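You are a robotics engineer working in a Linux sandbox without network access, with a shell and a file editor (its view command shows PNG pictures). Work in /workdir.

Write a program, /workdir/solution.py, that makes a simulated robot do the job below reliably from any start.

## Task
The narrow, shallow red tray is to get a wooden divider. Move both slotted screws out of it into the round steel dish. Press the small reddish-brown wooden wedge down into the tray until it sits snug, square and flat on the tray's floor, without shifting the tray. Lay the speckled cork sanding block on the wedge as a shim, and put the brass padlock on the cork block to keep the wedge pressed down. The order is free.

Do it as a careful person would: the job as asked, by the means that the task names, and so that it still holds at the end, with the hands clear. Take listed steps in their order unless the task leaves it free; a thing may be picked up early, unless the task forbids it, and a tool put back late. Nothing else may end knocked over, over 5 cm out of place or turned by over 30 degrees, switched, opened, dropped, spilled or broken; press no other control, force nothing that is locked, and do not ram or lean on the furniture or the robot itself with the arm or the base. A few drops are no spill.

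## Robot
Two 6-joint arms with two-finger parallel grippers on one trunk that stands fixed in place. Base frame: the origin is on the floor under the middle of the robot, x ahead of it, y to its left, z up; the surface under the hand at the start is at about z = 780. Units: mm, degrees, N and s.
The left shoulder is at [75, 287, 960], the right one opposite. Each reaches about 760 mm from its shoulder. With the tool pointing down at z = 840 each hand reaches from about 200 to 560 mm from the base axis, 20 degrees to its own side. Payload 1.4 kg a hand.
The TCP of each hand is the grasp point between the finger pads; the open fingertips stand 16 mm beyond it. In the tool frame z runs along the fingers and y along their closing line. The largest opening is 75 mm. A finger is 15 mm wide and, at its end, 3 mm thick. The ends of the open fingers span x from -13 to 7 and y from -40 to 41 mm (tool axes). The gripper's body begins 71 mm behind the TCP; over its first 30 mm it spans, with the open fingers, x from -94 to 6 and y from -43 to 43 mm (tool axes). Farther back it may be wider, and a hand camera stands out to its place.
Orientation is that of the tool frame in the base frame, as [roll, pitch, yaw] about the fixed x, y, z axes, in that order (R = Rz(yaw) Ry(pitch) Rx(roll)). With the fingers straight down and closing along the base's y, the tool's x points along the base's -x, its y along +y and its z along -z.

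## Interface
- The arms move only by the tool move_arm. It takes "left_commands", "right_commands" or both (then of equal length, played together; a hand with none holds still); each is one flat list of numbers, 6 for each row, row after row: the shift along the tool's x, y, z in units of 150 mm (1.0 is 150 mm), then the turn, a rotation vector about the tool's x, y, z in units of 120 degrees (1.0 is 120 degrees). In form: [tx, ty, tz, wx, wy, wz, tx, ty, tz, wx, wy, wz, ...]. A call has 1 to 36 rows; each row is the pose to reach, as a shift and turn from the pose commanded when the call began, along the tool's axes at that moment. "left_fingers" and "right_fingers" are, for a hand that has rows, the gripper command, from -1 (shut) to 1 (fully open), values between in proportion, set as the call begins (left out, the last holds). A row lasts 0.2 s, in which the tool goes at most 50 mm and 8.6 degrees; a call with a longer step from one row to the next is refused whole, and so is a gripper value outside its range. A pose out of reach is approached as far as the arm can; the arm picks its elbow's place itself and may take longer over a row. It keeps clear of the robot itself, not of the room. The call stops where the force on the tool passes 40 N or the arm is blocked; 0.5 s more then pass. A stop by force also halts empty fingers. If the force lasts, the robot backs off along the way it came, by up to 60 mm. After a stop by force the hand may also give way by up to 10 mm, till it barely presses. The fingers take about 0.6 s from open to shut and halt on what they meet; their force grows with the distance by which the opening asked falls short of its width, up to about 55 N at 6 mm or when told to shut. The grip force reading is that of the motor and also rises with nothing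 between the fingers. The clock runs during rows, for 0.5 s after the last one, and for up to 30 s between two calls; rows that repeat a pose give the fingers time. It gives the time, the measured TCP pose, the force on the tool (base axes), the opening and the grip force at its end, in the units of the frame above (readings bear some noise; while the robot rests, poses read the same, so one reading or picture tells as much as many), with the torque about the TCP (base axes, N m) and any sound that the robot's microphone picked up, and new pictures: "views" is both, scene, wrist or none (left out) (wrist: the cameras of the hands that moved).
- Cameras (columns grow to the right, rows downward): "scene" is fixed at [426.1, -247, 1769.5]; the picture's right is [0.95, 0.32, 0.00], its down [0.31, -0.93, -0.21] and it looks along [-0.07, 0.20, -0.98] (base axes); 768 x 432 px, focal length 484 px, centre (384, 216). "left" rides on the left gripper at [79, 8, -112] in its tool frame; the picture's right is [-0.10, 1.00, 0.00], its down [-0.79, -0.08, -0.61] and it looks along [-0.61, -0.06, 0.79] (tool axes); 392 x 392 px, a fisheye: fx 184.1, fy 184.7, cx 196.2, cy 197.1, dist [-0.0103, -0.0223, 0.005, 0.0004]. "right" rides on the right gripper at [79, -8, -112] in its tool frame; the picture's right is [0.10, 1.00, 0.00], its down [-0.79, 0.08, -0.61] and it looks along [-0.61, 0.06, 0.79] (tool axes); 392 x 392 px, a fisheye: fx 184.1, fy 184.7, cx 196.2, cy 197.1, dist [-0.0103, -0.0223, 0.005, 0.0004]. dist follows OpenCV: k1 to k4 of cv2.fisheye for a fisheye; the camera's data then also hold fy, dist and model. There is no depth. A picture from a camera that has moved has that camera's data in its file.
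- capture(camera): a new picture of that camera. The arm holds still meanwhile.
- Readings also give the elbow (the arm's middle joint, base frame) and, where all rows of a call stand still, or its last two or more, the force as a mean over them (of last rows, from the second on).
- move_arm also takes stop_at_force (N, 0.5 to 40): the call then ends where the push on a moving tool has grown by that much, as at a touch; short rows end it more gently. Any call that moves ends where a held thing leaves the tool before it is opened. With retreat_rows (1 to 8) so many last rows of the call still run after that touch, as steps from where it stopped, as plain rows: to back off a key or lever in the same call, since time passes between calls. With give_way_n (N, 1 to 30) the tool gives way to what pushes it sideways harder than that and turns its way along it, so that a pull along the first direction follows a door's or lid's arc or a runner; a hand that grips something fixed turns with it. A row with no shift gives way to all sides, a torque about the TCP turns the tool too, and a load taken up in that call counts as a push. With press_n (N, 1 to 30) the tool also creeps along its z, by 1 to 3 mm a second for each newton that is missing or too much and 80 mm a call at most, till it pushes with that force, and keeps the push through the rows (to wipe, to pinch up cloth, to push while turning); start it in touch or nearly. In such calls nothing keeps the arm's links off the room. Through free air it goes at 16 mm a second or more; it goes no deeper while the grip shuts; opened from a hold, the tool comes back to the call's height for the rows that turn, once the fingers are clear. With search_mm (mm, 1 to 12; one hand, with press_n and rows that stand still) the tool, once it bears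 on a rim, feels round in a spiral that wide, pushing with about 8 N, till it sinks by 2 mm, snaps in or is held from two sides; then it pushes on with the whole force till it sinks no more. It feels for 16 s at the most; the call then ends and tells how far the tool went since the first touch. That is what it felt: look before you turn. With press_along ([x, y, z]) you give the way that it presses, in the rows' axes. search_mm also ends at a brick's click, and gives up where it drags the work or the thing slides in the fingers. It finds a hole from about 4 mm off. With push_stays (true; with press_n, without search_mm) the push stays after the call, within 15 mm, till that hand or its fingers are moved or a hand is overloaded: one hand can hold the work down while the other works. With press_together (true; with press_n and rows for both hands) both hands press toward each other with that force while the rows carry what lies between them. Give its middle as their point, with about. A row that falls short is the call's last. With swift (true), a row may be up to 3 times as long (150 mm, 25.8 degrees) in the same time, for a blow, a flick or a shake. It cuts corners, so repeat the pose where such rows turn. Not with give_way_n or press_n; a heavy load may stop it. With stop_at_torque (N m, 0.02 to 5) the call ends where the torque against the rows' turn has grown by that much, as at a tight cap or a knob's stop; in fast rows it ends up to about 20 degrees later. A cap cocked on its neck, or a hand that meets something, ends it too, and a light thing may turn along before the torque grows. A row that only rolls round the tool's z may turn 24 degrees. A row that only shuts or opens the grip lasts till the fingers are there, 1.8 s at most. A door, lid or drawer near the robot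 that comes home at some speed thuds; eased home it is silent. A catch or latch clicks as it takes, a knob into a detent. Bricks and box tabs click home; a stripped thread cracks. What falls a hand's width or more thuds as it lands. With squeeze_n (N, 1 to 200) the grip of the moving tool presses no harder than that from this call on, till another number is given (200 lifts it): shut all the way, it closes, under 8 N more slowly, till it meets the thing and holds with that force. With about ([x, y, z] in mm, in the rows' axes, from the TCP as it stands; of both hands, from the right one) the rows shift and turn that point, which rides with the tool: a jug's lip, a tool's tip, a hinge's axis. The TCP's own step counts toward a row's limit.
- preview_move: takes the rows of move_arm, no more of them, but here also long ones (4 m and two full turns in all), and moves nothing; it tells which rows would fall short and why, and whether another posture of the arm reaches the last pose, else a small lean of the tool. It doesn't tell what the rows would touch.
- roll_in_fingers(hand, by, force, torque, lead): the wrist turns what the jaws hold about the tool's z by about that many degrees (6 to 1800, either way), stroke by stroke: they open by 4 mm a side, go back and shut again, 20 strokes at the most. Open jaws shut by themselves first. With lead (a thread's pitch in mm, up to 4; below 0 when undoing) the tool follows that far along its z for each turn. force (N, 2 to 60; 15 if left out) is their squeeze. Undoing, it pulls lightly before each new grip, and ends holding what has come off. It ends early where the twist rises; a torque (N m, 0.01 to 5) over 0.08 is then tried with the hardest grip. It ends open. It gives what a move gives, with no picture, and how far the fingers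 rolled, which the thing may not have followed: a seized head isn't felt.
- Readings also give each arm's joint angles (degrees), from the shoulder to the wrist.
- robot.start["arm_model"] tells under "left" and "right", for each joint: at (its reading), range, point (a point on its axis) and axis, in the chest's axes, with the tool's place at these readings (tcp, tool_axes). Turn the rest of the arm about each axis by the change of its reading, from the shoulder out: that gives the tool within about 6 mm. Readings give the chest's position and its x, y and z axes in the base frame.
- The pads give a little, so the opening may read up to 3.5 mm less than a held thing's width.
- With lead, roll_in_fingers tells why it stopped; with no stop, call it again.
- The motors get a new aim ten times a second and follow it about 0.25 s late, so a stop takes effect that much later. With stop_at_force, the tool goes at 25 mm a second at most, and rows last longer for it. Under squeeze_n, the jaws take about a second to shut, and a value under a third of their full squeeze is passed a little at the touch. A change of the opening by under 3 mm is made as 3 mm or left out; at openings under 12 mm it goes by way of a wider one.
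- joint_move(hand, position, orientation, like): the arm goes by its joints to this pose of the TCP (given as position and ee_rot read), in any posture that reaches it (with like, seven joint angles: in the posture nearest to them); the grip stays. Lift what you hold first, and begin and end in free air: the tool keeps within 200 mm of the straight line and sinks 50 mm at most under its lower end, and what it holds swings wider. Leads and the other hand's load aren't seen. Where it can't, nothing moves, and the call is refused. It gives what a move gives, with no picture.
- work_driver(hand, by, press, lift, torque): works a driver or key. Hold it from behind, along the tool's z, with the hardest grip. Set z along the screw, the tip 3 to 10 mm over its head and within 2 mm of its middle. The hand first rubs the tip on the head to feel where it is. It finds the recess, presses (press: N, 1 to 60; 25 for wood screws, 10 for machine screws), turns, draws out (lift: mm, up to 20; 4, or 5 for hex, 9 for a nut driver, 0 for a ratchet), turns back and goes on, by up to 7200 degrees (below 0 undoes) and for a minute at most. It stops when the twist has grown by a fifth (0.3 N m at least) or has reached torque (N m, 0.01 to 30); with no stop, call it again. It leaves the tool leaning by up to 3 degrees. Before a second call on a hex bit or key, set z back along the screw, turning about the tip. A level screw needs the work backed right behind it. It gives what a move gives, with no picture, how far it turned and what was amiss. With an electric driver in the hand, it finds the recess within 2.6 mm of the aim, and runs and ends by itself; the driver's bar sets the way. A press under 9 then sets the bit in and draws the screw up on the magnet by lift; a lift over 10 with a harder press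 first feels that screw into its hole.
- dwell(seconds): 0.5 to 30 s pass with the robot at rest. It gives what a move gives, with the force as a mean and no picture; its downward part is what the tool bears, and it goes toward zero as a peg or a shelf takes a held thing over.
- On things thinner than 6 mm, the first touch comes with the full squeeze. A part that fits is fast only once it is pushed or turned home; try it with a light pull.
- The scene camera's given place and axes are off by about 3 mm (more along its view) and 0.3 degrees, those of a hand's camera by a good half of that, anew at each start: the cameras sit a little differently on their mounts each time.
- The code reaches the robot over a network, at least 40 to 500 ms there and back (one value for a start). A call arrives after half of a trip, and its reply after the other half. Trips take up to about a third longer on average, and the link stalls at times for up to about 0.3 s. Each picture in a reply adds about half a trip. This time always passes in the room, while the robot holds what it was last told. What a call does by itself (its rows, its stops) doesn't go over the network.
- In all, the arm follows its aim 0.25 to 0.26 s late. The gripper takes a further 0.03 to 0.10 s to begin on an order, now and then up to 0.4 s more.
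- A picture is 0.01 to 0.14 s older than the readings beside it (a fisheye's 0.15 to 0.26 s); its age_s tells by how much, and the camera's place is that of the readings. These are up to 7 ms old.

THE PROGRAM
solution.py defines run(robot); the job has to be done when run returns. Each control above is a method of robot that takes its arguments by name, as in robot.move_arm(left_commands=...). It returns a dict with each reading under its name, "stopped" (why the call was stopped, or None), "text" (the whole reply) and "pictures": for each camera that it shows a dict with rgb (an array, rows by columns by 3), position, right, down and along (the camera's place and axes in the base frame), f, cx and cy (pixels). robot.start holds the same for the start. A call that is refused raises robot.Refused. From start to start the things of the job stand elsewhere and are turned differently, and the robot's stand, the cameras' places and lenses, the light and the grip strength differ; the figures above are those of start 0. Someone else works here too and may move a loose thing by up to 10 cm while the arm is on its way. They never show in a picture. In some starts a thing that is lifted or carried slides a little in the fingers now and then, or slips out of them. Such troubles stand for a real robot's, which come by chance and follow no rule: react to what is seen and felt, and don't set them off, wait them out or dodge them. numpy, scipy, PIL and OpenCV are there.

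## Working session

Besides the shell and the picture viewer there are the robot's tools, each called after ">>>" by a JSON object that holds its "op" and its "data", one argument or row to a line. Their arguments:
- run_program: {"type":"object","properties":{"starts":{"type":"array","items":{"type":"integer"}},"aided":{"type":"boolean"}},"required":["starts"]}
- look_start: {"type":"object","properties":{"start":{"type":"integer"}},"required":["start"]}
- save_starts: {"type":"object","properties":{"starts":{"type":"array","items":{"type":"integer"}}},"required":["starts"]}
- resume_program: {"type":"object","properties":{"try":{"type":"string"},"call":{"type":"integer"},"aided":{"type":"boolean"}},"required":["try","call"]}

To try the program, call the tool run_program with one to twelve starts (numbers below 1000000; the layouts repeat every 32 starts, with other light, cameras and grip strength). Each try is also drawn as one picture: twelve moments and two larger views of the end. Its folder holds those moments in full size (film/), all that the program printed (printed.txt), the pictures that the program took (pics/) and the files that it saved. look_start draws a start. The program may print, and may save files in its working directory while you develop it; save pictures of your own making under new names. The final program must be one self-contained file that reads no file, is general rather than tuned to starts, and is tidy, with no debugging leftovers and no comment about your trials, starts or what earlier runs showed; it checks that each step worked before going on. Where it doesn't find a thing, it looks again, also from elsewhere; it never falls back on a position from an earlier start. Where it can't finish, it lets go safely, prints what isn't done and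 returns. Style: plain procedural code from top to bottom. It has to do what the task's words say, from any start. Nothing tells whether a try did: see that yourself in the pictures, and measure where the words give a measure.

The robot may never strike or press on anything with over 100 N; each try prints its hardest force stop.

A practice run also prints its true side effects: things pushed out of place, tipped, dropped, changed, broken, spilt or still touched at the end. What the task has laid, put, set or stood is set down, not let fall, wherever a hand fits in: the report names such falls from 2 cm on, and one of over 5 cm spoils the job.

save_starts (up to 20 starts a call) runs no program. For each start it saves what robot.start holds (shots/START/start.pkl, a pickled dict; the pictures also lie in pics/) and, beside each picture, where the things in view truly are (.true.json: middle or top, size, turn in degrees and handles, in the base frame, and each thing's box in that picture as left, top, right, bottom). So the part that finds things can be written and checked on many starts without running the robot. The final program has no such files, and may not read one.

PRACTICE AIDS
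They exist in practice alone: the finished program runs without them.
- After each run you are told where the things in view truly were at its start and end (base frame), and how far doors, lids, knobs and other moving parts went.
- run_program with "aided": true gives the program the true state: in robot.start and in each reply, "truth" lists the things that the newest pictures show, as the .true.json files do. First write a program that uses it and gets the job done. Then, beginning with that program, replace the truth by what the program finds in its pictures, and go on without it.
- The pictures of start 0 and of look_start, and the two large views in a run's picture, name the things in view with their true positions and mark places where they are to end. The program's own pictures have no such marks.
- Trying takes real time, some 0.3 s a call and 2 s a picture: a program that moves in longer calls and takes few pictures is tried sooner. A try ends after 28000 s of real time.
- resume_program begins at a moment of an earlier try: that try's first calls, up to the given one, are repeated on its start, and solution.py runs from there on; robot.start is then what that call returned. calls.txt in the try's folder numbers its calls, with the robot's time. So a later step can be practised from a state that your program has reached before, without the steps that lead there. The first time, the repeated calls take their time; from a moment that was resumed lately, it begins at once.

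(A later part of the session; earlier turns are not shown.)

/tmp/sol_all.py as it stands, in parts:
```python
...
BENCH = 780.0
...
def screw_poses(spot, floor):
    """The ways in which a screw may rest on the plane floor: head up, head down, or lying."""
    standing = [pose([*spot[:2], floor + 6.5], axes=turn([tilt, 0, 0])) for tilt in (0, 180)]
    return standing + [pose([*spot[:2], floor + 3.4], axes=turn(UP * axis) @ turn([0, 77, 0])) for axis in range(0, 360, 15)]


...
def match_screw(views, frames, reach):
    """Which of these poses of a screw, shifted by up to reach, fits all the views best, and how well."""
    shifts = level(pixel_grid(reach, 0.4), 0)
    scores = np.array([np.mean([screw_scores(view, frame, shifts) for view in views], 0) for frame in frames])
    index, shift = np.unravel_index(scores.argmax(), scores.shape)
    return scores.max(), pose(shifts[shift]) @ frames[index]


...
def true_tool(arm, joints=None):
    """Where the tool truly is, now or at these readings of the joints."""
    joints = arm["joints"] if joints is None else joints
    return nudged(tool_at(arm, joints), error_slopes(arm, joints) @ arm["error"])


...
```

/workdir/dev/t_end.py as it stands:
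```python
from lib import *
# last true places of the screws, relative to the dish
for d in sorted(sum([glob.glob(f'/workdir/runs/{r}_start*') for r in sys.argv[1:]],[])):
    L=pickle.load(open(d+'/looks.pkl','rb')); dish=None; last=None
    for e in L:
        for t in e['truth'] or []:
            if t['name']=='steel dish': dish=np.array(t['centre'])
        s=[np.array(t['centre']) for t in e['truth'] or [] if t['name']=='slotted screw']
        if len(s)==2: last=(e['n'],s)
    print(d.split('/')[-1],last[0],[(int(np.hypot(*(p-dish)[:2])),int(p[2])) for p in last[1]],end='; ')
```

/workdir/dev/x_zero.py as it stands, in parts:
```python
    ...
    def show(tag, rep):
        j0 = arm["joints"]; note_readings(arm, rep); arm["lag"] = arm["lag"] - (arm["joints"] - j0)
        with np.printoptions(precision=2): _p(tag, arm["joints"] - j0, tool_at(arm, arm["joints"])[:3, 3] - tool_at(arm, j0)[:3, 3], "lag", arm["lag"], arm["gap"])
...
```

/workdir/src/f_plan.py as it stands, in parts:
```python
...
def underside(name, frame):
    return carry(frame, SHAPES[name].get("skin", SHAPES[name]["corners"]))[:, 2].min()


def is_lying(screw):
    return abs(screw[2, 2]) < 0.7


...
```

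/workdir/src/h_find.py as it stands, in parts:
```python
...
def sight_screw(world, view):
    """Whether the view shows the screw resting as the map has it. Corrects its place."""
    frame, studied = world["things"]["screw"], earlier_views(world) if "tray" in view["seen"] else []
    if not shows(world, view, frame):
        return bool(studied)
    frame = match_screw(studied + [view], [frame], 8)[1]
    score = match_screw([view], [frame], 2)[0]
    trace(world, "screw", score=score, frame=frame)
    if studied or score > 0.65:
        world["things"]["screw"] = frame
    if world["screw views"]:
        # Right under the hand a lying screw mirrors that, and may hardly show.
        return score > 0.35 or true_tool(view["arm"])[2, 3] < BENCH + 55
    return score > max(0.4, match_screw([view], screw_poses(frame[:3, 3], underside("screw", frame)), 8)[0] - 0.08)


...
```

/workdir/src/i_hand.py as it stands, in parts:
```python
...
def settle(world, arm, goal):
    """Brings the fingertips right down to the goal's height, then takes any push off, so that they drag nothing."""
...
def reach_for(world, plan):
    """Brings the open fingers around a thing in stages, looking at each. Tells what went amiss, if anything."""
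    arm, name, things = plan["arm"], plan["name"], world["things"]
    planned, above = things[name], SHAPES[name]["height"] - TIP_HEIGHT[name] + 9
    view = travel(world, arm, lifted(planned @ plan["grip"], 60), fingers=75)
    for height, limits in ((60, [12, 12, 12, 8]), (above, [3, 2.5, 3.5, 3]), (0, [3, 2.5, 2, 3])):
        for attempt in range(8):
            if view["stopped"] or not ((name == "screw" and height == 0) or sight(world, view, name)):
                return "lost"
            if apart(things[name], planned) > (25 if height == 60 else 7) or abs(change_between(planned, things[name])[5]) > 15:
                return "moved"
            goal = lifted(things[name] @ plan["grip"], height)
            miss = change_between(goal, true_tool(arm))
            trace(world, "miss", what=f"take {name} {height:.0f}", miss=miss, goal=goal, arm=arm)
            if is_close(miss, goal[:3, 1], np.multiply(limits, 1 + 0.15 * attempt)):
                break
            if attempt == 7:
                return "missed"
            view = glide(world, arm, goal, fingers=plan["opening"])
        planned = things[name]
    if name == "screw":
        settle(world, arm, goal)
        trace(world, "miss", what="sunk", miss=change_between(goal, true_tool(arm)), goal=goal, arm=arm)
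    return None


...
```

```bash
cd /workdir/dev; W=200 ./lg 027_start12 'PLAN|miss|look|send|GRIP|PINCH|screw' 14 56
```

```text
14 send aim [0.47 2.56 1.24 -2.04 0.38 0.48] got [0.26 0.86 0.12 -0.92 0.28 0.59] lag [0.21 0.69 0.77 -0.87 0.09 -0.03] dz -8.0
14 look 11 l [553.6 -75. 811.7] gap 8.6 F [1.8 -1.6 1.9] tra[-3.9 3.3 -0. -0.4] wed[-4.9 2. -0. -0.2]
15 send aim 0 got [0.02 -0.04 0.27 -0.32 0.03 0.01] lag [0.28 0.92 -0.06 -0.08 0.16 0.09] dz -0.6
16 look 12 l [553. -73.8 892.6] gap 19.7 F [4.3 -2.6 1.] tra[-3.6 3. 0. -0.3] cor[-3.6 -0.4 -0. 0.6] wed[-5. 1.9 -0. -0.2]
18 look 13 l [258.5 441.2 989.1] gap 19.7 F [-1.7 -2.3 -1.8] 
19 look 14 r [553.2 -58.4 867.8] gap 75.1 F [-6.6 -4. -0.8] tra[-3.6 3.1 0. -0.2] dis[-5.8 -1.1 -0. 0.1] wed[-5.1 1.9 -0. -0.1]
19 screws [0.97 [547.2 -38.6 790.5] yaw 0.0, 0.97 [559. -81. 790.5] yaw 0.0] [[552.0, -42.0, 791.0], [563.0, -84.0, 791.0]]
19 PLAN screw 4.1 [547.2 -38.6 790.5] yaw 0.0 left lean 39 cant 0 10 None
20 look 15 r [552.2 -57.9 897.6] gap 75.1 F [-0.1 -0.4 -2.7] tra[-3.4 3.1 0. -0.1] dis[-5.8 -1.2 0. 0.1] wed[-5.1 1.9 -0. -0.1]
21 look 16 r [259.2 -440.1 989.6] gap 75.1 F [-1.7 2.5 -2.6] 
23 look 17 l [540.9 -34.6 866.] gap 75.1 F [-6.5 4.8 0.] tra[-3.5 3.2 0. -0.2] cor[-3.5 -0.3 -0. 0.5] wed[-5.2 1.9 -0. -0.1]
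23 screw 0.96 [547.6 -38.2 790.5]
23 miss take screw 60 [-0.3 -0.1 1.2 0.4 0. 0.2] elbow 40
23 screw 0.96 [547.6 -38.2 790.5]
23 miss take screw 18 [-0.3 -0.1 42.7 0.4 0. 0.2] elbow 40
24 send aim [0.83 2.18 6.64 -8.56 0.28 0.11] got [0.14 2.37 6.27 -8.37 0.51 0.11] lag [0.32 0.62 -0.03 -0.14 0.24 0.22] dz -47.0
24 look 18 l [539.3 -33. 818.7] gap 38.9 F [-5.6 2.9 1.] tra[-3.4 3.2 0. -0.2] wed[-5.2 1.8 -0. -0.1]
24 screw 0.80 [548.8 -38.6 790.5]
25 look 19 l [539.6 -32.9 869.] gap 27.0 F [0.6 -0.1 -2.7] tra[-3.4 3.2 0. -0.1] cor[-3.6 -0.3 -0. 0.5] wed[-5.3 1.7 -0. -0.]
25 PINCH 1.0 39 - - - 28 -1 - - lost ?
26 look 20 l [541. -33.6 901.3] gap 27.0 F [2.3 -1.4 -1.4] tra[-3.4 3.1 0. -0.1] cor[-3.5 -0.3 -0. 0.5] wed[-5.4 1.9 -0. 0.]
28 look 21 l [258.6 440. 989.4] gap 27.0 F [-2.1 -2.4 -1.7] 
29 look 22 r [554.5 -57.7 869.1] gap 75.1 F [-6.9 -4. -1.1] tra[-3.5 3.2 0. -0.1] dis[-5.8 -1.3 -0. 0.1] wed[-5.3 1.8 -0. 0.1]
29 screws [0.98 [547.6 -38.2 790.5] yaw 0.0, 0.97 [559. -80.6 790.5] yaw 0.0] [[552.0, -42.0, 791.0], [563.0, -84.0, 791.0]]
29 PLAN screw 6.0 [559. -80.6 790.5] yaw 0.0 right lean 24 cant 0 10 None
30 look 23 r [554.8 -82.5 866.6] gap 75.1 F [-6.6 -2.1 -0.6] tra[-3.7 2.9 0. -0.] dis[-6.1 -1.5 -0. 0.] wed[-5.4 2.7 -0. -0.]
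30 screw 0.98 [558.6 -81. 790.5]
30 miss take screw 60 [0.3 0.9 0.8 -0.1 0.1 0.1] elbow 46
30 screw 0.98 [558.6 -81. 790.5]
30 miss take screw 18 [0.3 0.9 42.3 -0.1 0.1 0.1] elbow 46
31 send aim [0.36 1.71 7.34 -8.96 0.36 0.25] got [0. 1.76 6.27 -7.93 0.06 0.08] lag [0. 0.76 0.77 -0.84 -0.06 -0.08] dz -41.2
31 look 24 r [554.2 -83. 825.8] gap 28.1 F [0. 0.3 1.7] tra[-3.8 2.9 0. -0.1] dis[-6.1 -1.7 -0. -0.1] wed[-5.4 2.8 -0. 0.1]
31 screw 0.97 [558.6 -81. 790.5]
31 miss take screw 18 [-0.3 0.4 1.5 -0.1 0.3 -0.] elbow 52
31 miss take screw 0 [-0.3 0.4 20. -0.1 0.3 -0.] elbow 52
32 send aim [0. 1.07 2.76 -3.99 0.06 0.09] got [0. 1.32 2.34 -3.77 -0. 0.01] lag [0. 0.63 0.69 -0.62 0. -0.01] dz -20.2
32 look 25 r [554.3 -83. 805.6] gap 28.1 F [1. 1. 1.7] tra[-3.8 2.9 0. -0.2] dis[-6.1 -1.9 -0. -0.4] wed[-5.4 2.9 -0. 0.2]
32 miss take screw 0 [-0.2 0.4 -0.2 -0.1 0.4 -0.] elbow 55
33 send aim [0. -0.48 -0.16 0.23 -0. 0.01] got [0. 0.02 0.59 -0.62 0.15 0.09] lag [-0. 0.3 -0.48 0.53 -0.15 -0.1] dz -2.6
33 miss sunk [-0.6 -0.2 -2.8 -0.1 0.3 -0.2] elbow 55
34 send aim 0 got [0. -0.01 0.05 -0.13 -0.06 -0.1] lag [-0. 0.31 -0.53 0.66 -0.09 -0.] dz -0.0
34 GRIP gap 8.6
35 send aim [0. -2.61 -1.78 3.03 0.09 0.] got [0. -1.65 -0.79 2.54 -0.01 -0.03] lag [0. -0.66 -1.52 1.15 0.01 0.03] dz 16.1
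35 look 26 r [552. -84.4 818.9] gap 8.6 F [0.1 -0.2 -3.5] tra[-3.2 3.4 0.1 -0.] dis[-6.1 -1.9 0. -0.5] wed[-5.3 3. -0. 0.2]
35 PINCH 1.0 24 -0.3 0.2 -2.9 28 -1 8.6 8.6 held 2
36 send aim [0.38 2.7 0.66 -2.08 -0.01 0.34] got [0.08 1.08 -0.59 -0.8 0.09 0.21] lag [0.31 0.61 0.81 -0.94 -0.09 0.17] dz -5.5
36 look 27 r [555.4 -82.6 813.8] gap 8.6 F [-0.1 -0.6 1.9] tra[-3.6 3.5 -0. -0.1] dis[-6.3 -2. -0. 0.3] wed[-5.2 3.1 -0. 0.2]
37 send aim 0 got [0. 0.07 0.09 -0.07 0. -0.02] lag [0.33 0.73 0.12 -0.38 -0.07 0.22] dz -1.1
38 look 28 r [552.4 -55. 870.4] gap 74.5 F [1.7 0.1 2.3] tra[-3.7 3.4 0. -0.1] dis[-6.2 -1.9 0. 0.2] wed[-5.3 2.6 -0. 0.1]
38 screws [0.98 [546.4 -36. 790.5] yaw 0.0, 0.97 [560.2 -79.8 790.5] yaw 0.0] [[551.0, -40.0, 791.0], [564.0, -83.0, 791.0]]
38 PLAN screw 4.9 [546.4 -36. 790.5] yaw 0.0 left lean 43 cant 0 10 None
39 look 29 r [552. -54.3 897.5] gap 74.5 F [-0.9 -0.1 -2.6] tra[-3.7 3.4 0. 0.1] dis[-6.3 -1.8 0. 0.1] wed[-5.4 2.4 -0. 0.1]
40 look 30 r [259.8 -440.7 990.5] gap 74.5 F [-1.2 2.2 -1.8] 
42 look 31 l [536.6 -35.9 860.3] gap 74.8 F [-5.1 4.8 0.] tra[-3.6 3.2 0. -0.1] dis[-6.6 -1.3 0. 0.3] wed[-5.4 2.4 -0. 0.1]
42 screw 0.96 [546.8 -37.2 790.5]
42 miss take screw 60 [-2.1 1.3 -4.1 0.3 0.4 -0.4] elbow 37
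42 screw 0.96 [546.8 -37.2 790.5]
42 miss take screw 18 [-2.1 1.3 37.4 0.3 0.4 -0.4] elbow 37
43 send aim [0.46 2.5 5.14 -6.87 -0.23 -0.39] got [0. 2.46 4.96 -7.48 -0.28 -0.49] lag [0. 0.78 -0.41 0.34 -0.21 -0.12] dz -41.8
43 look 32 l [537.8 -36.1 818.6] gap 41.6 F [-2.4 1.2 1.2] tra[-3.5 3.3 0. -0.1] dis[-6.5 -1.4 -0. 0.1] wed[-5.5 2.4 -0. 0.1]
43 screw 0.68 [546. -36.8 790.5]
44 look 33 l [538.5 -36.6 868.5] gap 29.7 F [-2. 1.9 -2.8] tra[-3.6 3.2 0. -0.1] dis[-6.6 -1.2 0. -0.] wed[-5.4 2.4 0. -0.]
44 PINCH 1.0 43 - - - 28 -1 - - lost ?
45 look 34 l [537.9 -36.4 893.3] gap 29.7 F [-6.1 4.7 -1.6] tra[-3.6 3.1 -0. -0.] dis[-6.6 -1. 0. -0.2] wed[-5.3 2.3 0. -0.1]
47 look 35 l [260.4 441.2 990.4] gap 29.7 F [-2.1 -2.6 -1.9] 
48 look 36 r [554.3 -56.1 870.4] gap 74.5 F [-6.6 -4.2 -0.7] tra[-3.7 3.4 0. 0.] dis[-6.4 -1. -0. -0.1] wed[-5.3 2.1 -0. -0.1]
48 screws [0.97 [560.2 -79.8 790.5] yaw 0.0, 0.97 [546.4 -36. 790.5] yaw 0.0] [[551.0, -40.0, 791.0], [564.0, -83.0, 791.0]]
48 PLAN screw 5.9 [560.2 -79.8 790.5] yaw 0.0 right lean 24 cant 0 10 None
49 look 37 r [555.5 -81.8 865.4] gap 74.5 F [-5.8 -1.8 -0.9] tra[-3.8 3.2 0. 0.1] dis[-6.5 -1.2 -0. -0.1] wed[-5.5 2.2 -0. -0.1]
49 screw 0.98 [560.2 -79.8 790.5]
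49 miss take screw 60 [-0.5 0.4 -0.4 0.2 -0.1 -0.1] elbow 48
49 screw 0.98 [560.2 -79.8 790.5]
49 miss take screw 18 [-0.5 0.4 41.1 0.2 -0.1 -0.1] elbow 48
50 send aim [0.33 2.42 5.7 -7.86 0.62 0.04] got [0. 2.7 4.88 -6.6 0.36 -0.42] lag [0. 0.53 0.52 -0.9 -0.02 0.09] dz -43.7
50 look 38 r [554.2 -84. 822.4] gap 35.4 F [-1.4 -0.6 0.8] tra[-3.8 2.9 0.1 0.1] dis[-6.7 -1.4 -0. -0.5] wed[-5.5 2.2 -0. -0.]
50 screw 0.98 [560.6 -80.2 790.5]
50 miss take screw 18 [-2.3 -1.4 -1.9 -0.5 0.7 0.2] elbow 53
50 miss take screw 0 [-2.3 -1.4 16.6 -0.5 0.7 0.2] elbow 53
51 send aim [0.03 1.19 2.44 -3.84 -0.02 0.56] got [0. 1.26 1.7 -3.27 0.1 0.24] lag [0. 0.6 0.83 -1.08 -0.1 0.31] dz -16.7
51 look 39 r [555.5 -83.8 805.4] gap 29.4 F [-3.2 -1.5 1.6] tra[-3.7 2.9 0.1 -0.] dis[-6.8 -1.5 -0. 0.3] wed[-5.5 2.4 -0. 0.1]
51 miss take screw 0 [-1. -1.2 -0.5 -0.4 0.6 0.] elbow 55
52 send aim [0.01 -0.47 -0.11 0.42 0.07 -0.18] got [0. 0.12 0.13 -0.25 0.02 0.03] lag [-0.01 0.19 -0.05 0.16 -0.06 0.08] dz -1.5
52 miss sunk [-0.9 -1.3 -2. -0.4 0.6 -0.] elbow 55
53 send aim 0 got [0. -0.06 0.27 -0.4 -0.11 0.02] lag [-0.01 0.25 -0.32 0.57 0.05 0.06] dz -0.4
53 GRIP gap 8.9
54 send aim [0.01 -2.56 -1.97 3.12 -0.05 -0.06] got [0. -1.64 -1.02 2.66 0.07 -0.06] lag [0. -0.67 -1.28 1.03 -0.07 0.06] dz 17.2
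54 look 40 r [554.4 -84.5 819.9] gap 8.9 F [-0.4 -0.1 -3.] tra[-3.1 2.7 0. -0.1] dis[-6.8 -1.4 0. 0.2] wed[-5.4 2.5 0. 0.2]
54 PINCH 1.0 24 -1.1 -0.3 -2.4 28 -1 8.9 8.9 held 8
55 send aim [4.08 -1.54 9.83 -10.18 16.08 30.36] got [3.63 -3.42 9.04 -9.54 15.3 29.88] lag [0.46 0.91 0.41 -0.3 0.72 0.55] dz -3.6
55 look 41 r [552.2 -72.6 814.] gap 8.6 F [0.5 -0.5 2.5] tra[-3.4 3. 0. -0.3] dis[-6.7 -1.4 -0. 0.] wed[-5.3 2.5 0. 0.2]
56 send aim 0 got [0.08 0.07 0.03 0.02 0.5 0.17] lag [0.23 0.83 0.31 -0.25 0.05 0.23] dz -0.7
```

```bash
cd /workdir/dev; cat t_traymove.py; python t_traymove.py ../runs/027_start12 | cut -c1-900; cat t_tip.py
```

```text
from lib import *
for run in sys.argv[1:]:
    L=looks(run); last=None; print(run)
    for e in L:
        tt=true_things(e['truth'] or [])
        if 'tray' not in tt: continue
        T=tt['tray']
        if last is not None and (S.apart(T,last[1])>1.1 or abs(S.wrap(S.yaw_of(T)-S.yaw_of(last[1]),180))>1.1):
            loc=S.carry(np.linalg.inv(e['things']['tray']),e['tool'][:3,3])
            print('  ',last[0],'->',e['n'],(T-last[1])[:3,3],S.wrap(S.yaw_of(T)-S.yaw_of(last[1]),180).round(),'tool in tray',loc.round(),'gap',e['gap'])
        last=(e['n'],T)
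../runs/027_start12
   32 -> 35 [-1.  2.  0.] 0.0 tool in tray [-28.   8.  33.] gap 8.6
   51 -> 54 [-3.  7.  0.] 0.0 tool in tray [-35.   5.  34.] gap 8.9
   128 -> 131 [-1. -2.  0.] 1.0 tool in tray [35. 10. 36.] gap 3.5
   140 -> 143 [-1.  3.  0.] 0.0 tool in tray [-32.   3.  35.] gap 8.4
   156 -> 159 [-7. -1.  0.] 1.0 tool in tray [ 24. -15.  37.] gap 3.2
   170 -> 173 [-1.  3.  0.] 0.0 tool in tray [-29.   2.  35.] gap 8.4
   186 -> 189 [5. 1. 0.] 0.0 tool in tray [31.  1. 34.] gap 7.8
from lib import *
# larger crops round the fingertips: run, call numbers
run=sys.argv[1]; L=looks(run); ims=[]
for n in map(int,sys.argv[2:]):
    e=[e for e in L if e['n']==n][-1]; p=picture_of(e); v=S.lens_of(p,e['mount'])
    c=S.project(v,[0,0,14.]).astype(int); sl=np.s_[c[1]-45:c[1]+25,c[0]-35:c[0]+35]
    a=cv2.resize(p['rgb'][sl][:,:,::-1],None,fx=4,fy=4,interpolation=cv2.INTER_CUBIC)
    print(n,[(t['centre'],t['tilt']) for t in e['truth'] or [] if t['name']=='slotted screw'], e['gap'])
    cv2.putText(a,str(n),(2,14),0,.5,(0,255,255),1); ims.append(a)
sheet(ims,min(len(ims),4))
```

```bash
cd /workdir/dev; grep -n "TIP_HEIGHT =\|def tips_at" -A1 /tmp/src_018/f_plan.py /tmp/src_023/f_plan.py | cut -c1-200; sed -n '/def tips_at/,/^TIP/p' /tmp/src_018/f_plan.py; python t_traymove.py ../runs/016_* ../runs/017_* | cut -c1-200 | grep -v "^\.\./" | wc -l;  python t_traymove.py ../runs/016_* ../runs/017_* | cut -c1-200
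```

```text
/tmp/src_018/f_plan.py:9:TIP_HEIGHT = {"screw": 6, "wedge": 9, "cork": 10, "padlock": 4.5}
/tmp/src_018/f_plan.py-10-SQUEEZE = {"screw": 12, "wedge": 30, "cork": 25, "padlock": 35}
--
/tmp/src_018/f_plan.py:29:def tips_at(point, heading, lean, depth=0.0):
/tmp/src_018/f_plan.py-30-    """The tool pose that has the fingertips as low as the point, and the pads' lowest depth mm around it."""
--
/tmp/src_023/f_plan.py:9:TIP_HEIGHT = {"screw": 3.5, "wedge": 9, "cork": 10, "padlock": 4.5}
/tmp/src_023/f_plan.py-10-SQUEEZE = {"screw": 12, "wedge": 30, "cork": 25, "padlock": 35}
--
/tmp/src_023/f_plan.py:29:def tips_at(point, heading, lean, depth=0.0):
/tmp/src_023/f_plan.py-30-    """The tool pose that has the fingertips as low as the point, and the pads' lowest depth mm around it."""
def tips_at(point, heading, lean, depth=0.0):
    """The tool pose that has the fingertips as low as the point, and the pads' lowest depth mm around it."""
    axes = tool_pose(np.zeros(3), heading, lean)[:3, :3]
    pinch, lowest = axes @ [0, 0, 18 - 0.55 * depth], (finger_points(0) @ axes[2]).min()
    return pose(point - np.array([pinch[0], pinch[1], lowest]), axes=axes)


TIP_POSES = np.array([tips_at(np.zeros(3), heading, lean, 5) for heading in HEADINGS for lean in LEANS[2:]])
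3
../runs/016_start12
../runs/016_start14
../runs/016_start16
../runs/016_start20
../runs/016_start21
../runs/016_start22
../runs/016_start3
../runs/017_start23
../runs/017_start24
../runs/017_start25
   19 -> 21 [ 1. -1.  0.] 0.0 tool in tray [-21.  10.  34.] gap 8.7
../runs/017_start27
   43 -> 47 [-1. -1.  0.] 0.0 tool in tray [-7. -2. 55.] gap 0.0
../runs/017_start28
../runs/017_start29
../runs/017_start30
../runs/017_start31
   43 -> 44 [-1. -1.  0.] 0.0 tool in tray [-4. 11. 23.] gap 37.2
```

```bash
cd /workdir/dev; python t_tip.py ../runs/027_start12 24 43 51 54
```

```text
24 [([552.0, -42.0, 791.0], 0), ([563.0, -84.0, 791.0], 0)] 38.9
43 [([551.0, -40.0, 791.0], 0), ([564.0, -83.0, 791.0], 0)] 41.6
51 [([551.0, -40.0, 791.0], 0), ([564.0, -83.0, 791.0], 0)] 29.4
54 [([549.0, -34.0, 791.0], 0), ([563.0, -83.0, 807.0], 13)] 8.9
```

View /tmp/m.png

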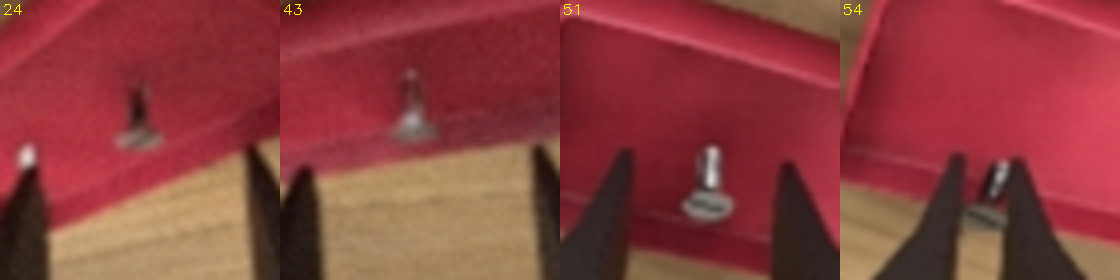

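```bash
cd /workdir; cp -r src /tmp/src_027; python - <<'E'
import re
def sub(f,a,b):
    s=open(f).read(); assert s.count(a)==1,(f,a,s.count(a)); open(f,'w').write(s.replace(a,b))
sub('src/f_plan.py','"screw": 3.5, "wedge": 9','"screw": 5, "wedge": 9')
sub('src/i_hand.py','''    if name == "screw":
        settle(''','''    if name == "screw" and is_lying(planned):
        settle(''')
sub('src/h_find.py','''    if world["screw views"]:
        # Right under the hand a lying screw mirrors that, and may hardly show.
        return score > 0.35 or true_tool(view["arm"])[2, 3] < BENCH + 55
    return score > max(0.4, match_screw([view], screw_poses(frame[:3, 3], underside("screw", frame)), 8)[0] - 0.08)
''','''    # Right under the hand a screw mirrors that, and a lying one may hardly show.
    low = true_tool(view["arm"])[2, 3] < BENCH + 55
    if world["screw views"]:
        return score > 0.35 or low
    rival = match_screw([view], screw_poses(frame[:3, 3], underside("screw", frame)), 8)[0]
    return score > max(0.4, rival - (0.3 if low else 0.08))
''')
E
dev/build.sh dev/x_trace.py
```

```text
1807 solution.py
```

>>> {"op": "run_program", "data": {
  "starts": [32,33,34,36,37,38,39,40],
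  "aided": true
}}

```text
start 32: the program ran to its end; ended at 218 s after 76 calls; force stops 0; side effects: none; picture: runs/028_start32/film.png
truly, at the start (base frame, mm): slotted screw middle [506.0, -90.0, 791.0], turned 5.0 degrees; steel dish middle [474.0, 86.0, 790.0], turned 159.0 degrees; slotted screw middle [551.0, -86.0, 791.0], turned 5.0 degrees; wood offcut middle [329.0, -1.0, 789.0], turned 147.0 degrees; screw tray top [526.0, -88.0, 784.0], turned 5.0 degrees; sanding block middle [486.0, -318.0, 795.0], turned -129.0 degrees; padlock middle [320.0, -90.0, 787.0], turned -148.0 degrees; stay nut middle [454.0, 93.0, 788.0], turned 159.0 degrees; stay nut middle [477.0, 65.0, 788.0], turned -176.0 degrees; stay nut middle [490.0, 99.0, 788.0], turned -151.0 degrees; red screw tray middle [526.0, -88.0, 786.0], turned 5.0 degrees; middle bench drawer middle [440.0, 60.0, 650.0], slid to 0.0 (shut 0.0, open 328.0)
truly, at the end (base frame, mm): steel dish middle [474.0, 86.0, 790.0], turned 159.0 degrees; wood offcut middle [524.0, -88.0, 793.0], turned 96.0 degrees; screw tray top [526.0, -88.0, 784.0], turned 5.0 degrees; sanding block middle [523.0, -88.0, 817.0], turned -174.0 degrees; padlock middle [514.0, -90.0, 839.0], turned 96.0 degrees; right bench drawer middle [440.0, -434.0, 650.0], slid to 0.0 (shut 0.0, open 328.0); left bench drawer middle [441.0, 553.0, 650.0], slid to 0.0 (shut 0.0, open 328.0); punch middle [660.0, -485.0, 791.0], turned -3.0 degrees; hardwood block middle [640.0, -385.0, 805.0], turned -177.0 degrees; stay nut middle [454.0, 93.0, 788.0], turned 159.0 degrees
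truly, parts that move: middle bench drawer slides from 0 (shut) to 328 (open) mm: 0 at the start, 0 to 0 on the way, 0 at the end; left bench drawer slides from 0 (shut) to 328 (open) mm: 0 at the start, 0 to 0 on the way, 0 at the end; right bench drawer slides from 0 (shut) to 328 (open) mm: 0 at the start, 0 to 0 on the way, 0 at the end; near latch rod of the blue locker door slides from 0 (shut) to 16 (open) mm: 0 at the start, 0 to 0 on the way, 0 at the end
The job is done.
calls 76 t 217.7

start 33: the program ran to its end; ended at 389 s after 114 calls; force stops 0; side effects: none; picture: runs/028_start33/film.png
truly, at the start (base frame, mm): slotted screw middle [648.0, -74.0, 791.0], turned 170.0 degrees; steel dish middle [624.0, 72.0, 790.0], turned -156.0 degrees; slotted screw middle [603.0, -66.0, 791.0], turned 170.0 degrees; wood offcut middle [467.0, -75.0, 789.0], turned 134.0 degrees; screw tray top [628.0, -70.0, 784.0], turned 170.0 degrees; sanding block middle [487.0, -209.0, 795.0], turned 101.0 degrees; padlock middle [433.0, 111.0, 787.0], turned -7.0 degrees; stay nut middle [605.0, 63.0, 788.0], turned -156.0 degrees; stay nut middle [626.0, 93.0, 788.0], turned -106.0 degrees; red screw tray middle [628.0, -70.0, 786.0], turned 170.0 degrees; stay nut middle [641.0, 60.0, 788.0], turned -131.0 degrees; middle bench drawer middle [540.0, 60.0, 650.0], slid to 0.0 (shut 0.0, open 328.0)
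truly, at the end (base frame, mm): slotted screw middle [625.0, 87.0, 787.0], turned -77.0 degrees; steel dish middle [627.0, 80.0, 790.0], turned -160.0 degrees; slotted screw middle [618.0, 80.0, 791.0], turned -175.0 degrees; wood offcut middle [631.0, -70.0, 793.0], turned 80.0 degrees; screw tray top [630.0, -71.0, 784.0], turned 169.0 degrees; sanding block middle [631.0, -69.0, 817.0], turned 19.0 degrees; padlock middle [636.0, -67.0, 839.0], turned -70.0 degrees; right bench drawer middle [540.0, -434.0, 650.0], slid to 0.0 (shut 0.0, open 328.0); left bench drawer middle [541.0, 553.0, 650.0], slid to 0.0 (shut 0.0, open 328.0)
truly, parts that move: middle bench drawer slides from 0 (shut) to 328 (open) mm: 0 at the start, 0 to 0 on the way, 0 at the end; right bench drawer slides from 0 (shut) to 328 (open) mm: 0 at the start, 0 to 0 on the way, 0 at the end; near latch rod of the blue locker door slides from 0 (shut) to 16 (open) mm: 0 at the start, 0 to 0 on the way, 0 at the end; latch spindle of the blue locker door turns from 0 (shut) to 60 (open) degrees: 0 at the start, 0 to 0 on the way, 0 at the end; left bench drawer slides from 0 (shut) to 328 (open) mm: 0 at the start, 0 to 0 on the way, 0 at the end
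The job is done.
calls 114 t 388.9

start 34: the program ran to its end; ended at 348 s after 105 calls; force stops 0; side effects: none; picture: runs/028_start34/film.png
truly, at the start (base frame, mm): steel dish middle [475.0, 258.0, 790.0], turned 13.0 degrees; wood offcut middle [536.0, -109.0, 789.0], turned -11.0 degrees; screw tray top [567.0, 22.0, 784.0], turned 162.0 degrees; sanding block middle [534.0, -249.0, 795.0], turned 80.0 degrees; padlock middle [378.0, 94.0, 787.0], turned -24.0 degrees; stay nut middle [469.0, 238.0, 788.0], turned 63.0 degrees; stay nut middle [461.0, 273.0, 788.0], turned 38.0 degrees; stay nut middle [496.0, 262.0, 788.0], turned 13.0 degrees; red screw tray middle [567.0, 22.0, 786.0], turned 162.0 degrees; middle bench drawer middle [490.0, 110.0, 650.0], slid to 0.0 (shut 0.0, open 328.0)
truly, at the end (base frame, mm): steel dish middle [475.0, 258.0, 790.0], turned 13.0 degrees; wood offcut middle [570.0, 23.0, 793.0], turned 74.0 degrees; screw tray top [568.0, 22.0, 784.0], turned 162.0 degrees; sanding block middle [574.0, 25.0, 817.0], turned 28.0 degrees; padlock middle [560.0, 23.0, 839.0], turned 73.0 degrees; stay nut middle [461.0, 273.0, 788.0], turned 38.0 degrees; stay nut middle [469.0, 238.0, 788.0], turned 63.0 degrees; stay nut middle [496.0, 262.0, 788.0], turned 13.0 degrees; right bench drawer middle [490.0, -384.0, 650.0], slid to 0.0 (shut 0.0, open 328.0); left bench drawer middle [491.0, 603.0, 650.0], slid to 0.0 (shut 0.0, open 328.0)
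truly, parts that move: middle bench drawer slides from 0 (shut) to 328 (open) mm: 0 at the start, 0 to 0 on the way, 0 at the end; left bench drawer slides from 0 (shut) to 328 (open) mm: 0 at the start, 0 to 0 on the way, 0 at the end; right bench drawer slides from 0 (shut) to 328 (open) mm: 0 at the start, 0 to 0 on the way, 0 at the end; near latch rod of the blue locker door slides from 0 (shut) to 16 (open) mm: 0 at the start, 0 to 0 on the way, 0 at the end; latch spindle of the blue locker door turns from 0 (shut) to 60 (open) degrees: 0 at the start, 0 to 0 on the way, 0 at the end
The job is done.
calls 105 t 348.1

start 36: the program ran to its end; ended at 322 s after 105 calls; force stops 0; side effects: none; picture: runs/028_start36/film.png
truly, at the start (base frame, mm): steel dish middle [578.0, 251.0, 790.0], turned 179.0 degrees; wood offcut middle [458.0, -61.0, 789.0], turned 154.0 degrees; screw tray top [625.0, 14.0, 784.0], turned 163.0 degrees; sanding block middle [625.0, -156.0, 795.0], turned 27.0 degrees; padlock middle [458.0, 254.0, 787.0], turned -73.0 degrees; stay nut middle [557.0, 251.0, 788.0], turned 179.0 degrees; stay nut middle [588.0, 232.0, 788.0], turned -156.0 degrees; stay nut middle [589.0, 269.0, 788.0], turned -131.0 degrees; red screw tray middle [625.0, 14.0, 786.0], turned 163.0 degrees; middle bench drawer middle [540.0, 160.0, 650.0], slid to 0.0 (shut 0.0, open 328.0)
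truly, at the end (base frame, mm): steel dish middle [578.0, 251.0, 790.0], turned 179.0 degrees; wood offcut middle [633.0, 12.0, 793.0], turned 74.0 degrees; screw tray top [629.0, 14.0, 784.0], turned 162.0 degrees; sanding block middle [635.0, 14.0, 817.0], turned 28.0 degrees; padlock middle [642.0, 7.0, 839.0], turned -122.0 degrees; stay nut middle [557.0, 251.0, 788.0], turned 179.0 degrees; stay nut middle [589.0, 269.0, 788.0], turned -131.0 degrees; stay nut middle [588.0, 232.0, 788.0], turned -156.0 degrees; narrow cupboard door middle [355.0, -808.0, 748.0], turned to 86.0 degrees (shut 0.0, open 88.0)
truly, parts that move: middle bench drawer slides from 0 (shut) to 328 (open) mm: 0 at the start, 0 to 0 on the way, 0 at the end; narrow cupboard door turns from 0 (shut) to 88 (open) degrees: 86 at the start, 86 to 86 on the way, 86 at the end; near latch rod of the blue locker door slides from 0 (shut) to 16 (open) mm: 0 at the start, 0 to 0 on the way, 0 at the end; right bench drawer slides from 0 (shut) to 328 (open) mm: 0 at the start, 0 to 0 on the way, 0 at the end; latch spindle of the blue locker door turns from 0 (shut) to 60 (open) degrees: 0 at the start, 0 to 0 on the way, 0 at the end; left bench drawer slides from 0 (shut) to 328 (open) mm: 0 at the start, 0 to 0 on the way, 0 at the end
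The job is done.
calls 105 t 322.2

start 37: the program ran to its end; ended at 208 s after 78 calls; force stops 0; side effects: none; picture: runs/028_start37/film.png
truly, at the start (base frame, mm): slotted screw middle [535.0, -135.0, 791.0], turned -143.0 degrees; steel dish middle [483.0, 117.0, 790.0], turned 10.0 degrees; slotted screw middle [499.0, -162.0, 791.0], turned -143.0 degrees; wood offcut middle [515.0, -4.0, 789.0], turned -11.0 degrees; screw tray top [519.0, -147.0, 784.0], turned -143.0 degrees; sanding block middle [404.0, -281.0, 795.0], turned 7.0 degrees; padlock middle [322.0, -10.0, 787.0], turned 88.0 degrees; stay nut middle [469.0, 133.0, 788.0], turned 35.0 degrees; stay nut middle [476.0, 97.0, 788.0], turned 60.0 degrees; stay nut middle [504.0, 121.0, 788.0], turned 10.0 degrees; red screw tray middle [519.0, -147.0, 786.0], turned -143.0 degrees; middle bench drawer middle [440.0, 60.0, 650.0], slid to 0.0 (shut 0.0, open 328.0)
truly, at the end (base frame, mm): slotted screw middle [479.0, 119.0, 787.0], turned -72.0 degrees; steel dish middle [483.0, 117.0, 790.0], turned 10.0 degrees; slotted screw middle [469.0, 120.0, 787.0], turned -45.0 degrees; wood offcut middle [517.0, -147.0, 793.0], turned -52.0 degrees; screw tray top [519.0, -147.0, 784.0], turned -143.0 degrees; sanding block middle [520.0, -147.0, 817.0], turned 39.0 degrees; padlock middle [514.0, -151.0, 839.0], turned 129.0 degrees; right bench drawer middle [440.0, -434.0, 650.0], slid to 0.0 (shut 0.0, open 328.0); left bench drawer middle [441.0, 553.0, 650.0], slid to 0.0 (shut 0.0, open 328.0); punch middle [660.0, -485.0, 791.0], turned -3.0 degrees; stay nut middle [469.0, 133.0, 788.0], turned 35.0 degrees; hardwood block middle [640.0, -385.0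, 805.0], turned -177.0 degrees; red screw tray middle [519.0, -147.0, 786.0], turned -143.0 degrees; stay nut middle [504.0, 121.0, 788.0], turned 10.0 degrees
truly, parts that move: middle bench drawer slides from 0 (shut) to 328 (open) mm: 0 at the start, 0 to 0 on the way, 0 at the end; left bench drawer slides from 0 (shut) to 328 (open) mm: 0 at the start, 0 to 0 on the way, 0 at the end; right bench drawer slides from 0 (shut) to 328 (open) mm: 0 at the start, 0 to 0 on the way, 0 at the end; near latch rod of the blue locker door slides from 0 (shut) to 16 (open) mm: 0 at the start, 0 to 0 on the way, 0 at the end
The job is done.
calls 78 t 207.9

start 38: the program ran to its end; ended at 240 s after 82 calls; force stops 0; side effects: none; picture: runs/028_start38/film.png
truly, at the start (base frame, mm): slotted screw middle [512.0, -66.0, 791.0], turned -5.0 degrees; steel dish middle [532.0, 65.0, 790.0], turned -6.0 degrees; slotted screw middle [557.0, -70.0, 791.0], turned -5.0 degrees; wood offcut middle [417.0, 5.0, 789.0], turned -94.0 degrees; screw tray top [532.0, -68.0, 784.0], turned -5.0 degrees; sanding block middle [496.0, -217.0, 795.0], turned -74.0 degrees; padlock middle [381.0, 92.0, 787.0], turned 40.0 degrees; stay nut middle [520.0, 48.0, 788.0], turned 44.0 degrees; stay nut middle [523.0, 84.0, 788.0], turned 19.0 degrees; red screw tray middle [532.0, -68.0, 786.0], turned -5.0 degrees; stay nut middle [553.0, 62.0, 788.0], turned -6.0 degrees; middle bench drawer middle [440.0, 60.0, 650.0], slid to 0.0 (shut 0.0, open 328.0)
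truly, at the end (base frame, mm): slotted screw middle [516.0, 70.0, 787.0], turned 25.0 degrees; steel dish middle [532.0, 65.0, 790.0], turned -6.0 degrees; slotted screw middle [533.0, 58.0, 791.0], turned -5.0 degrees; wood offcut middle [529.0, -68.0, 793.0], turned -94.0 degrees; screw tray top [532.0, -68.0, 784.0], turned -5.0 degrees; sanding block middle [530.0, -69.0, 817.0], turned -5.0 degrees; padlock middle [533.0, -67.0, 839.0], turned -65.0 degrees; right bench drawer middle [440.0, -434.0, 650.0], slid to 0.0 (shut 0.0, open 328.0); left bench drawer middle [441.0, 553.0, 650.0], slid to 0.0 (shut 0.0, open 328.0); punch middle [660.0, -485.0, 791.0], turned -3.0 degrees; hardwood block middle [640.0, -385.0, 805.0], turned -177.0 degrees
truly, parts that move: middle bench drawer slides from 0 (shut) to 328 (open) mm: 0 at the start, 0 to 0 on the way, 0 at the end; left bench drawer slides from 0 (shut) to 328 (open) mm: 0 at the start, 0 to 0 on the way, 0 at the end; right bench drawer slides from 0 (shut) to 328 (open) mm: 0 at the start, 0 to 0 on the way, 0 at the end; near latch rod of the blue locker door slides from 0 (shut) to 16 (open) mm: 0 at the start, 0 to 0 on the way, 0 at the end; latch spindle of the blue locker door turns from 0 (shut) to 60 (open) degrees: 0 at the start, 0 to 0 on the way, 0 at the end
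The job is done.
calls 82 t 239.9

start 39: the program ran to its end; ended at 240 s after 90 calls; force stops 0; side effects: none; picture: runs/028_start39/film.png
truly, at the start (base frame, mm): slotted screw middle [500.0, -105.0, 791.0], turned 150.0 degrees; steel dish middle [414.0, 57.0, 790.0], turned -173.0 degrees; slotted screw middle [461.0, -83.0, 791.0], turned 150.0 degrees; wood offcut middle [358.0, -201.0, 789.0], turned 164.0 degrees; screw tray top [483.0, -95.0, 784.0], turned 150.0 degrees; sanding block middle [398.0, -317.0, 795.0], turned 49.0 degrees; padlock middle [263.0, -119.0, 787.0], turned 2.0 degrees; stay nut middle [393.0, 54.0, 788.0], turned -173.0 degrees; stay nut middle [427.0, 40.0, 788.0], turned -148.0 degrees; stay nut middle [422.0, 76.0, 788.0], turned -123.0 degrees; red screw tray middle [483.0, -95.0, 786.0], turned 150.0 degrees; middle bench drawer middle [390.0, 10.0, 650.0], slid to 0.0 (shut 0.0, open 328.0); hardwood block middle [590.0, -435.0, 805.0], turned -177.0 degrees; right bench drawer middle [390.0, -483.0, 650.0], slid to 0.0 (shut 0.0, open 328.0); near latch rod of the blue locker door middle [612.0, 212.0, 793.0], slid to 0.0 (shut 0.0, open 16.0); punch middle [610.0, -535.0, 791.0], turned -3.0 degrees
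truly, at the end (base frame, mm): slotted screw middle [417.0, 66.0, 791.0], turned 150.0 degrees; steel dish middle [414.0, 57.0, 790.0], turned -173.0 degrees; slotted screw middle [411.0, 48.0, 787.0], turned 123.0 degrees; wood offcut middle [482.0, -95.0, 793.0], turned 61.0 degrees; screw tray top [483.0, -95.0, 784.0], turned 150.0 degrees; sanding block middle [480.0, -95.0, 817.0], turned 60.0 degrees; padlock middle [486.0, -89.0, 839.0], turned -30.0 degrees; right bench drawer middle [390.0, -483.0, 650.0], slid to 0.0 (shut 0.0, open 328.0); left bench drawer middle [391.0, 503.0, 650.0], slid to 0.0 (shut 0.0, open 328.0); hardwood block middle [590.0, -435.0, 805.0], turned -177.0 degrees; punch middle [610.0, -535.0, 791.0], turned -3.0 degrees; blue lock cover middle [660.0, 525.0, 798.0], turned -88.0 degrees; stay nut middle [422.0, 76.0, 788.0], turned -123.0 degrees
truly, parts that move: middle bench drawer slides from 0 (shut) to 328 (open) mm: 0 at the start, 0 to 0 on the way, 0 at the end; right bench drawer slides from 0 (shut) to 328 (open) mm: 0 at the start, 0 to 0 on the way, 0 at the end; near latch rod of the blue locker door slides from 0 (shut) to 16 (open) mm: 0 at the start, 0 to 0 on the way, 0 at the end; left bench drawer slides from 0 (shut) to 328 (open) mm: 0 at the start, 0 to 0 on the way, 0 at the end; latch spindle of the blue locker door turns from 0 (shut) to 60 (open) degrees: 0 at the start, 0 to 0 on the way, 0 at the end
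The job is done.
calls 90 t 240.4

start 40: the program ran to its end; ended at 224 s after 83 calls; force stops 0; side effects: none; picture: runs/028_start40/film.png
truly, at the start (base frame, mm): slotted screw middle [530.0, -170.0, 791.0], turned -136.0 degrees; steel dish middle [501.0, 62.0, 790.0], turned 5.0 degrees; slotted screw middle [498.0, -202.0, 791.0], turned -136.0 degrees; wood offcut middle [396.0, -67.0, 789.0], turned -102.0 degrees; screw tray top [516.0, -184.0, 784.0], turned -136.0 degrees; sanding block middle [490.0, -325.0, 795.0], turned -20.0 degrees; padlock middle [391.0, 93.0, 787.0], turned 139.0 degrees; red screw tray middle [516.0, -184.0, 786.0], turned -136.0 degrees; stay nut middle [492.0, 43.0, 788.0], turned 55.0 degrees; stay nut middle [489.0, 79.0, 788.0], turned 30.0 degrees; stay nut middle [522.0, 64.0, 788.0], turned 5.0 degrees; middle bench drawer middle [440.0, 10.0, 650.0], slid to 0.0 (shut 0.0, open 328.0); hardwood block middle [640.0, -435.0, 805.0], turned -177.0 degrees; right bench drawer middle [440.0, -484.0, 650.0], slid to 0.0 (shut 0.0, open 328.0)
truly, at the end (base frame, mm): slotted screw middle [506.0, 58.0, 788.0], turned -67.0 degrees; steel dish middle [501.0, 62.0, 790.0], turned 5.0 degrees; slotted screw middle [487.0, 66.0, 787.0], turned -59.0 degrees; wood offcut middle [516.0, -185.0, 793.0], turned -46.0 degrees; screw tray top [516.0, -184.0, 784.0], turned -136.0 degrees; sanding block middle [517.0, -184.0, 817.0], turned 45.0 degrees; padlock middle [511.0, -189.0, 839.0], turned 135.0 degrees; right bench drawer middle [440.0, -484.0, 650.0], slid to 0.0 (shut 0.0, open 328.0); left bench drawer middle [441.0, 503.0, 650.0], slid to 0.0 (shut 0.0, open 328.0); red screw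 tray middle [516.0, -184.0, 786.0], turned -136.0 degrees; hardwood block middle [640.0, -435.0, 805.0], turned -177.0 degrees; punch middle [660.0, -535.0, 791.0], turned -3.0 degrees
truly, parts that move: middle bench drawer slides from 0 (shut) to 328 (open) mm: 0 at the start, 0 to 0 on the way, 0 at the end; right bench drawer slides from 0 (shut) to 328 (open) mm: 0 at the start, 0 to 0 on the way, 0 at the end; left bench drawer slides from 0 (shut) to 328 (open) mm: 0 at the start, 0 to 0 on the way, 0 at the end; near latch rod of the blue locker door slides from 0 (shut) to 16 (open) mm: 0 at the start, 0 to 0 on the way, 0 at the end; latch spindle of the blue locker door turns from 0 (shut) to 60 (open) degrees: 0 at the start, 0 to 0 on the way, 0 at the end
The job is done.
calls 83 t 223.6
```

```bash
cd /workdir/dev; ./sm 028; python t_end.py 028; python t_traymove.py ../runs/028_* | cut -c1-200; ./lg 028_start33 | head -70
```

```text
32: scr scr wed cor pad 
33: scr (via) scr [scr lost@41] scr wed cor pad 
34: scr scr (via) wed wed cor pad 
36: scr scr (via) wed wed cor pad 
37: scr scr wed [cor lost@51] cor pad 
38: scr scr wed cor pad 
39: scr scr wed cor STOP@66 [pad dropped@69] [pad moved@72] pad 
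40: scr [scr lost@19] scr wed cor pad 
028_start32 76 [(7, 791), (12, 788)]; 028_start33 114 [(7, 787), (9, 791)]; 028_start34 87 [(7, 787), (7, 787)]; 028_start36 104 [(9, 791), (10, 788)]; 028_start37 78 [(4, 787), (14, 787)]; 028_start38 82 [(16, 787), (7, 791)]; 028_start39 90 [(9, 791), (9, 787)]; 028_start40 83 [(6, 788), (14, 787)]; ../runs/028_start32
../runs/028_start33
../runs/028_start34
../runs/028_start36
   7 -> 9 [3. 2. 0.] -1.0 tool in tray [37.  1. 32.] gap 8.6
   24 -> 26 [ 1. -2.  0.] 0.0 tool in tray [-11.  -2.  40.] gap 8.9
../runs/028_start37
../runs/028_start38
../runs/028_start39
../runs/028_start40
3 spot tray 0.93 [629.6 -68.7 786.] yaw 170.6
3 spot dish 1.00 [618.2 72.4 790.] yaw -0.0
3 spot cork 0.67 [480.5 -212. 795.] yaw 99.8
3 spot wedge 0.91 [459.4 -77.4 789.] yaw 133.3
3 spot padlock 0.90 [424.4 96.9 787.5] yaw -7.2
4 PLAN screw 8.0 [596. -66.8 790.5] yaw 0.0 left lean 43 cant 0 10 None
11 GRIP gap 8.6
18 OUTCOME {name: screw, outcome: placed}
21 PLAN screw 12.7 [643. -77.2 790.5] yaw 0.0 right lean 39 cant 0 10 [400. 0. 786.5] yaw 0.0
25 GRIP gap 8.6
32 OUTCOME {name: screw, outcome: placed}
37 PLAN screw 3.5 [404.2 11.4 783.4] yaw -135.0 tilt 77.0 left lean 0 cant 0 10.0 None
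41 OUTCOME {name: screw, outcome: lost}
48 PLAN screw 3.6 [405. 11.8 783.4] yaw -120.0 tilt 77.0 left lean 0 cant -0 10.0 None
55 GRIP gap 3.3
63 OUTCOME {name: screw, outcome: placed}
66 CHECK {name: wedge, miss: ([-165.5, -4.1, -4. , 0. , 0. , 54.3])}
66 PLAN wedge 10.3 [458.7 -76.2 789.] yaw 133.9 right lean 43 cant 0 45.5 None
70 GRIP gap 44.2
78 OUTCOME {name: wedge, outcome: placed}
78 CHECK {name: wedge, miss: ([-1. , 1.5, -0.2, -0.3, -0.7, -0.4])}
78 CHECK {name: cork, miss: ([-141.4, -140.6, -22. , 0. , 0. , 6.3])}
82 PRESS 5 [613.9 -73.4 818.2] lean 38 [2.4 1.8 6.4]
83 PRESS 11 [612.4 -73.9 815.3] lean 38 [1.9 1.1 11.6]
84 PRESS 1 [614.9 -73.7 820.1] lean 38 [-7.4 -3. 0.4]
86 PRESS 0 [612.6 -74.2 852.1] lean 37 [0.3 0.2 -2.7] [630. -71. 786.] yaw 169.0
86 CHECK {name: wedge, miss: ([0.3, 0.8, -0.1, -0.1, -0.9, -0.2])}
86 CHECK {name: cork, miss: ([-142.1, -140.4, -22. , 0. , 0. , 6.1])}
86 PLAN cork 7.4 [482. -211.3 795.] yaw 100.3 right lean 39 cant 0 62 None
90 GRIP gap 61.4
98 OUTCOME {name: cork, outcome: placed}
98 CHECK {name: wedge, miss: ([0.6, 0.4, -0.3, 0.1, -1. , 0.])}
98 CHECK {name: cork, miss: ([-0.4, 0.3, 0.5, -0. , 0.8, -0.3])}
98 CHECK {name: padlock, miss: ([-198.6, 177.3, -52. , 0. , 0. , 3.])}
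98 PLAN padlock 6.1 [424.4 99.5 787.5] yaw -8.1 right lean 39 cant 0 40 None
102 GRIP gap 39.6
112 OUTCOME {name: padlock, outcome: placed}
112 CHECK {name: wedge, miss: ([0.4, 0.5, -0.3, 0.1, -1. , -0.3])}
112 CHECK {name: cork, miss: ([-0.3, 0.2, 0.8, -0.3, 0.7, -0.6])}
112 CHECK {name: padlock, miss: ([0.6, 0.2, 1. , -0.2, -0.5, 0.2])}
113 CHECK {name: wedge, miss: ([0.4, 0.4, -0.3, 0.1, -1. , -0.2])}
113 CHECK {name: cork, miss: ([-0.3, 0.1, 0.8, -0.3, 0.6, -0.6])}
113 CHECK {name: padlock, miss: ([0.2, 0.1, 1.1, 0.2, -1.3, 0.1])}
114 CHECK {name: wedge, miss: ([0.4, 0.4, -0.3, 0.1, -1. , -0.2])}
114 CHECK {name: cork, miss: ([-0.3, 0.1, 0.8, -0.3, 0.6, -0.6])}
114 CHECK {name: padlock, miss: ([0.2, 0.1, 1.1, 0.2, -1.3, 0.1])}
```

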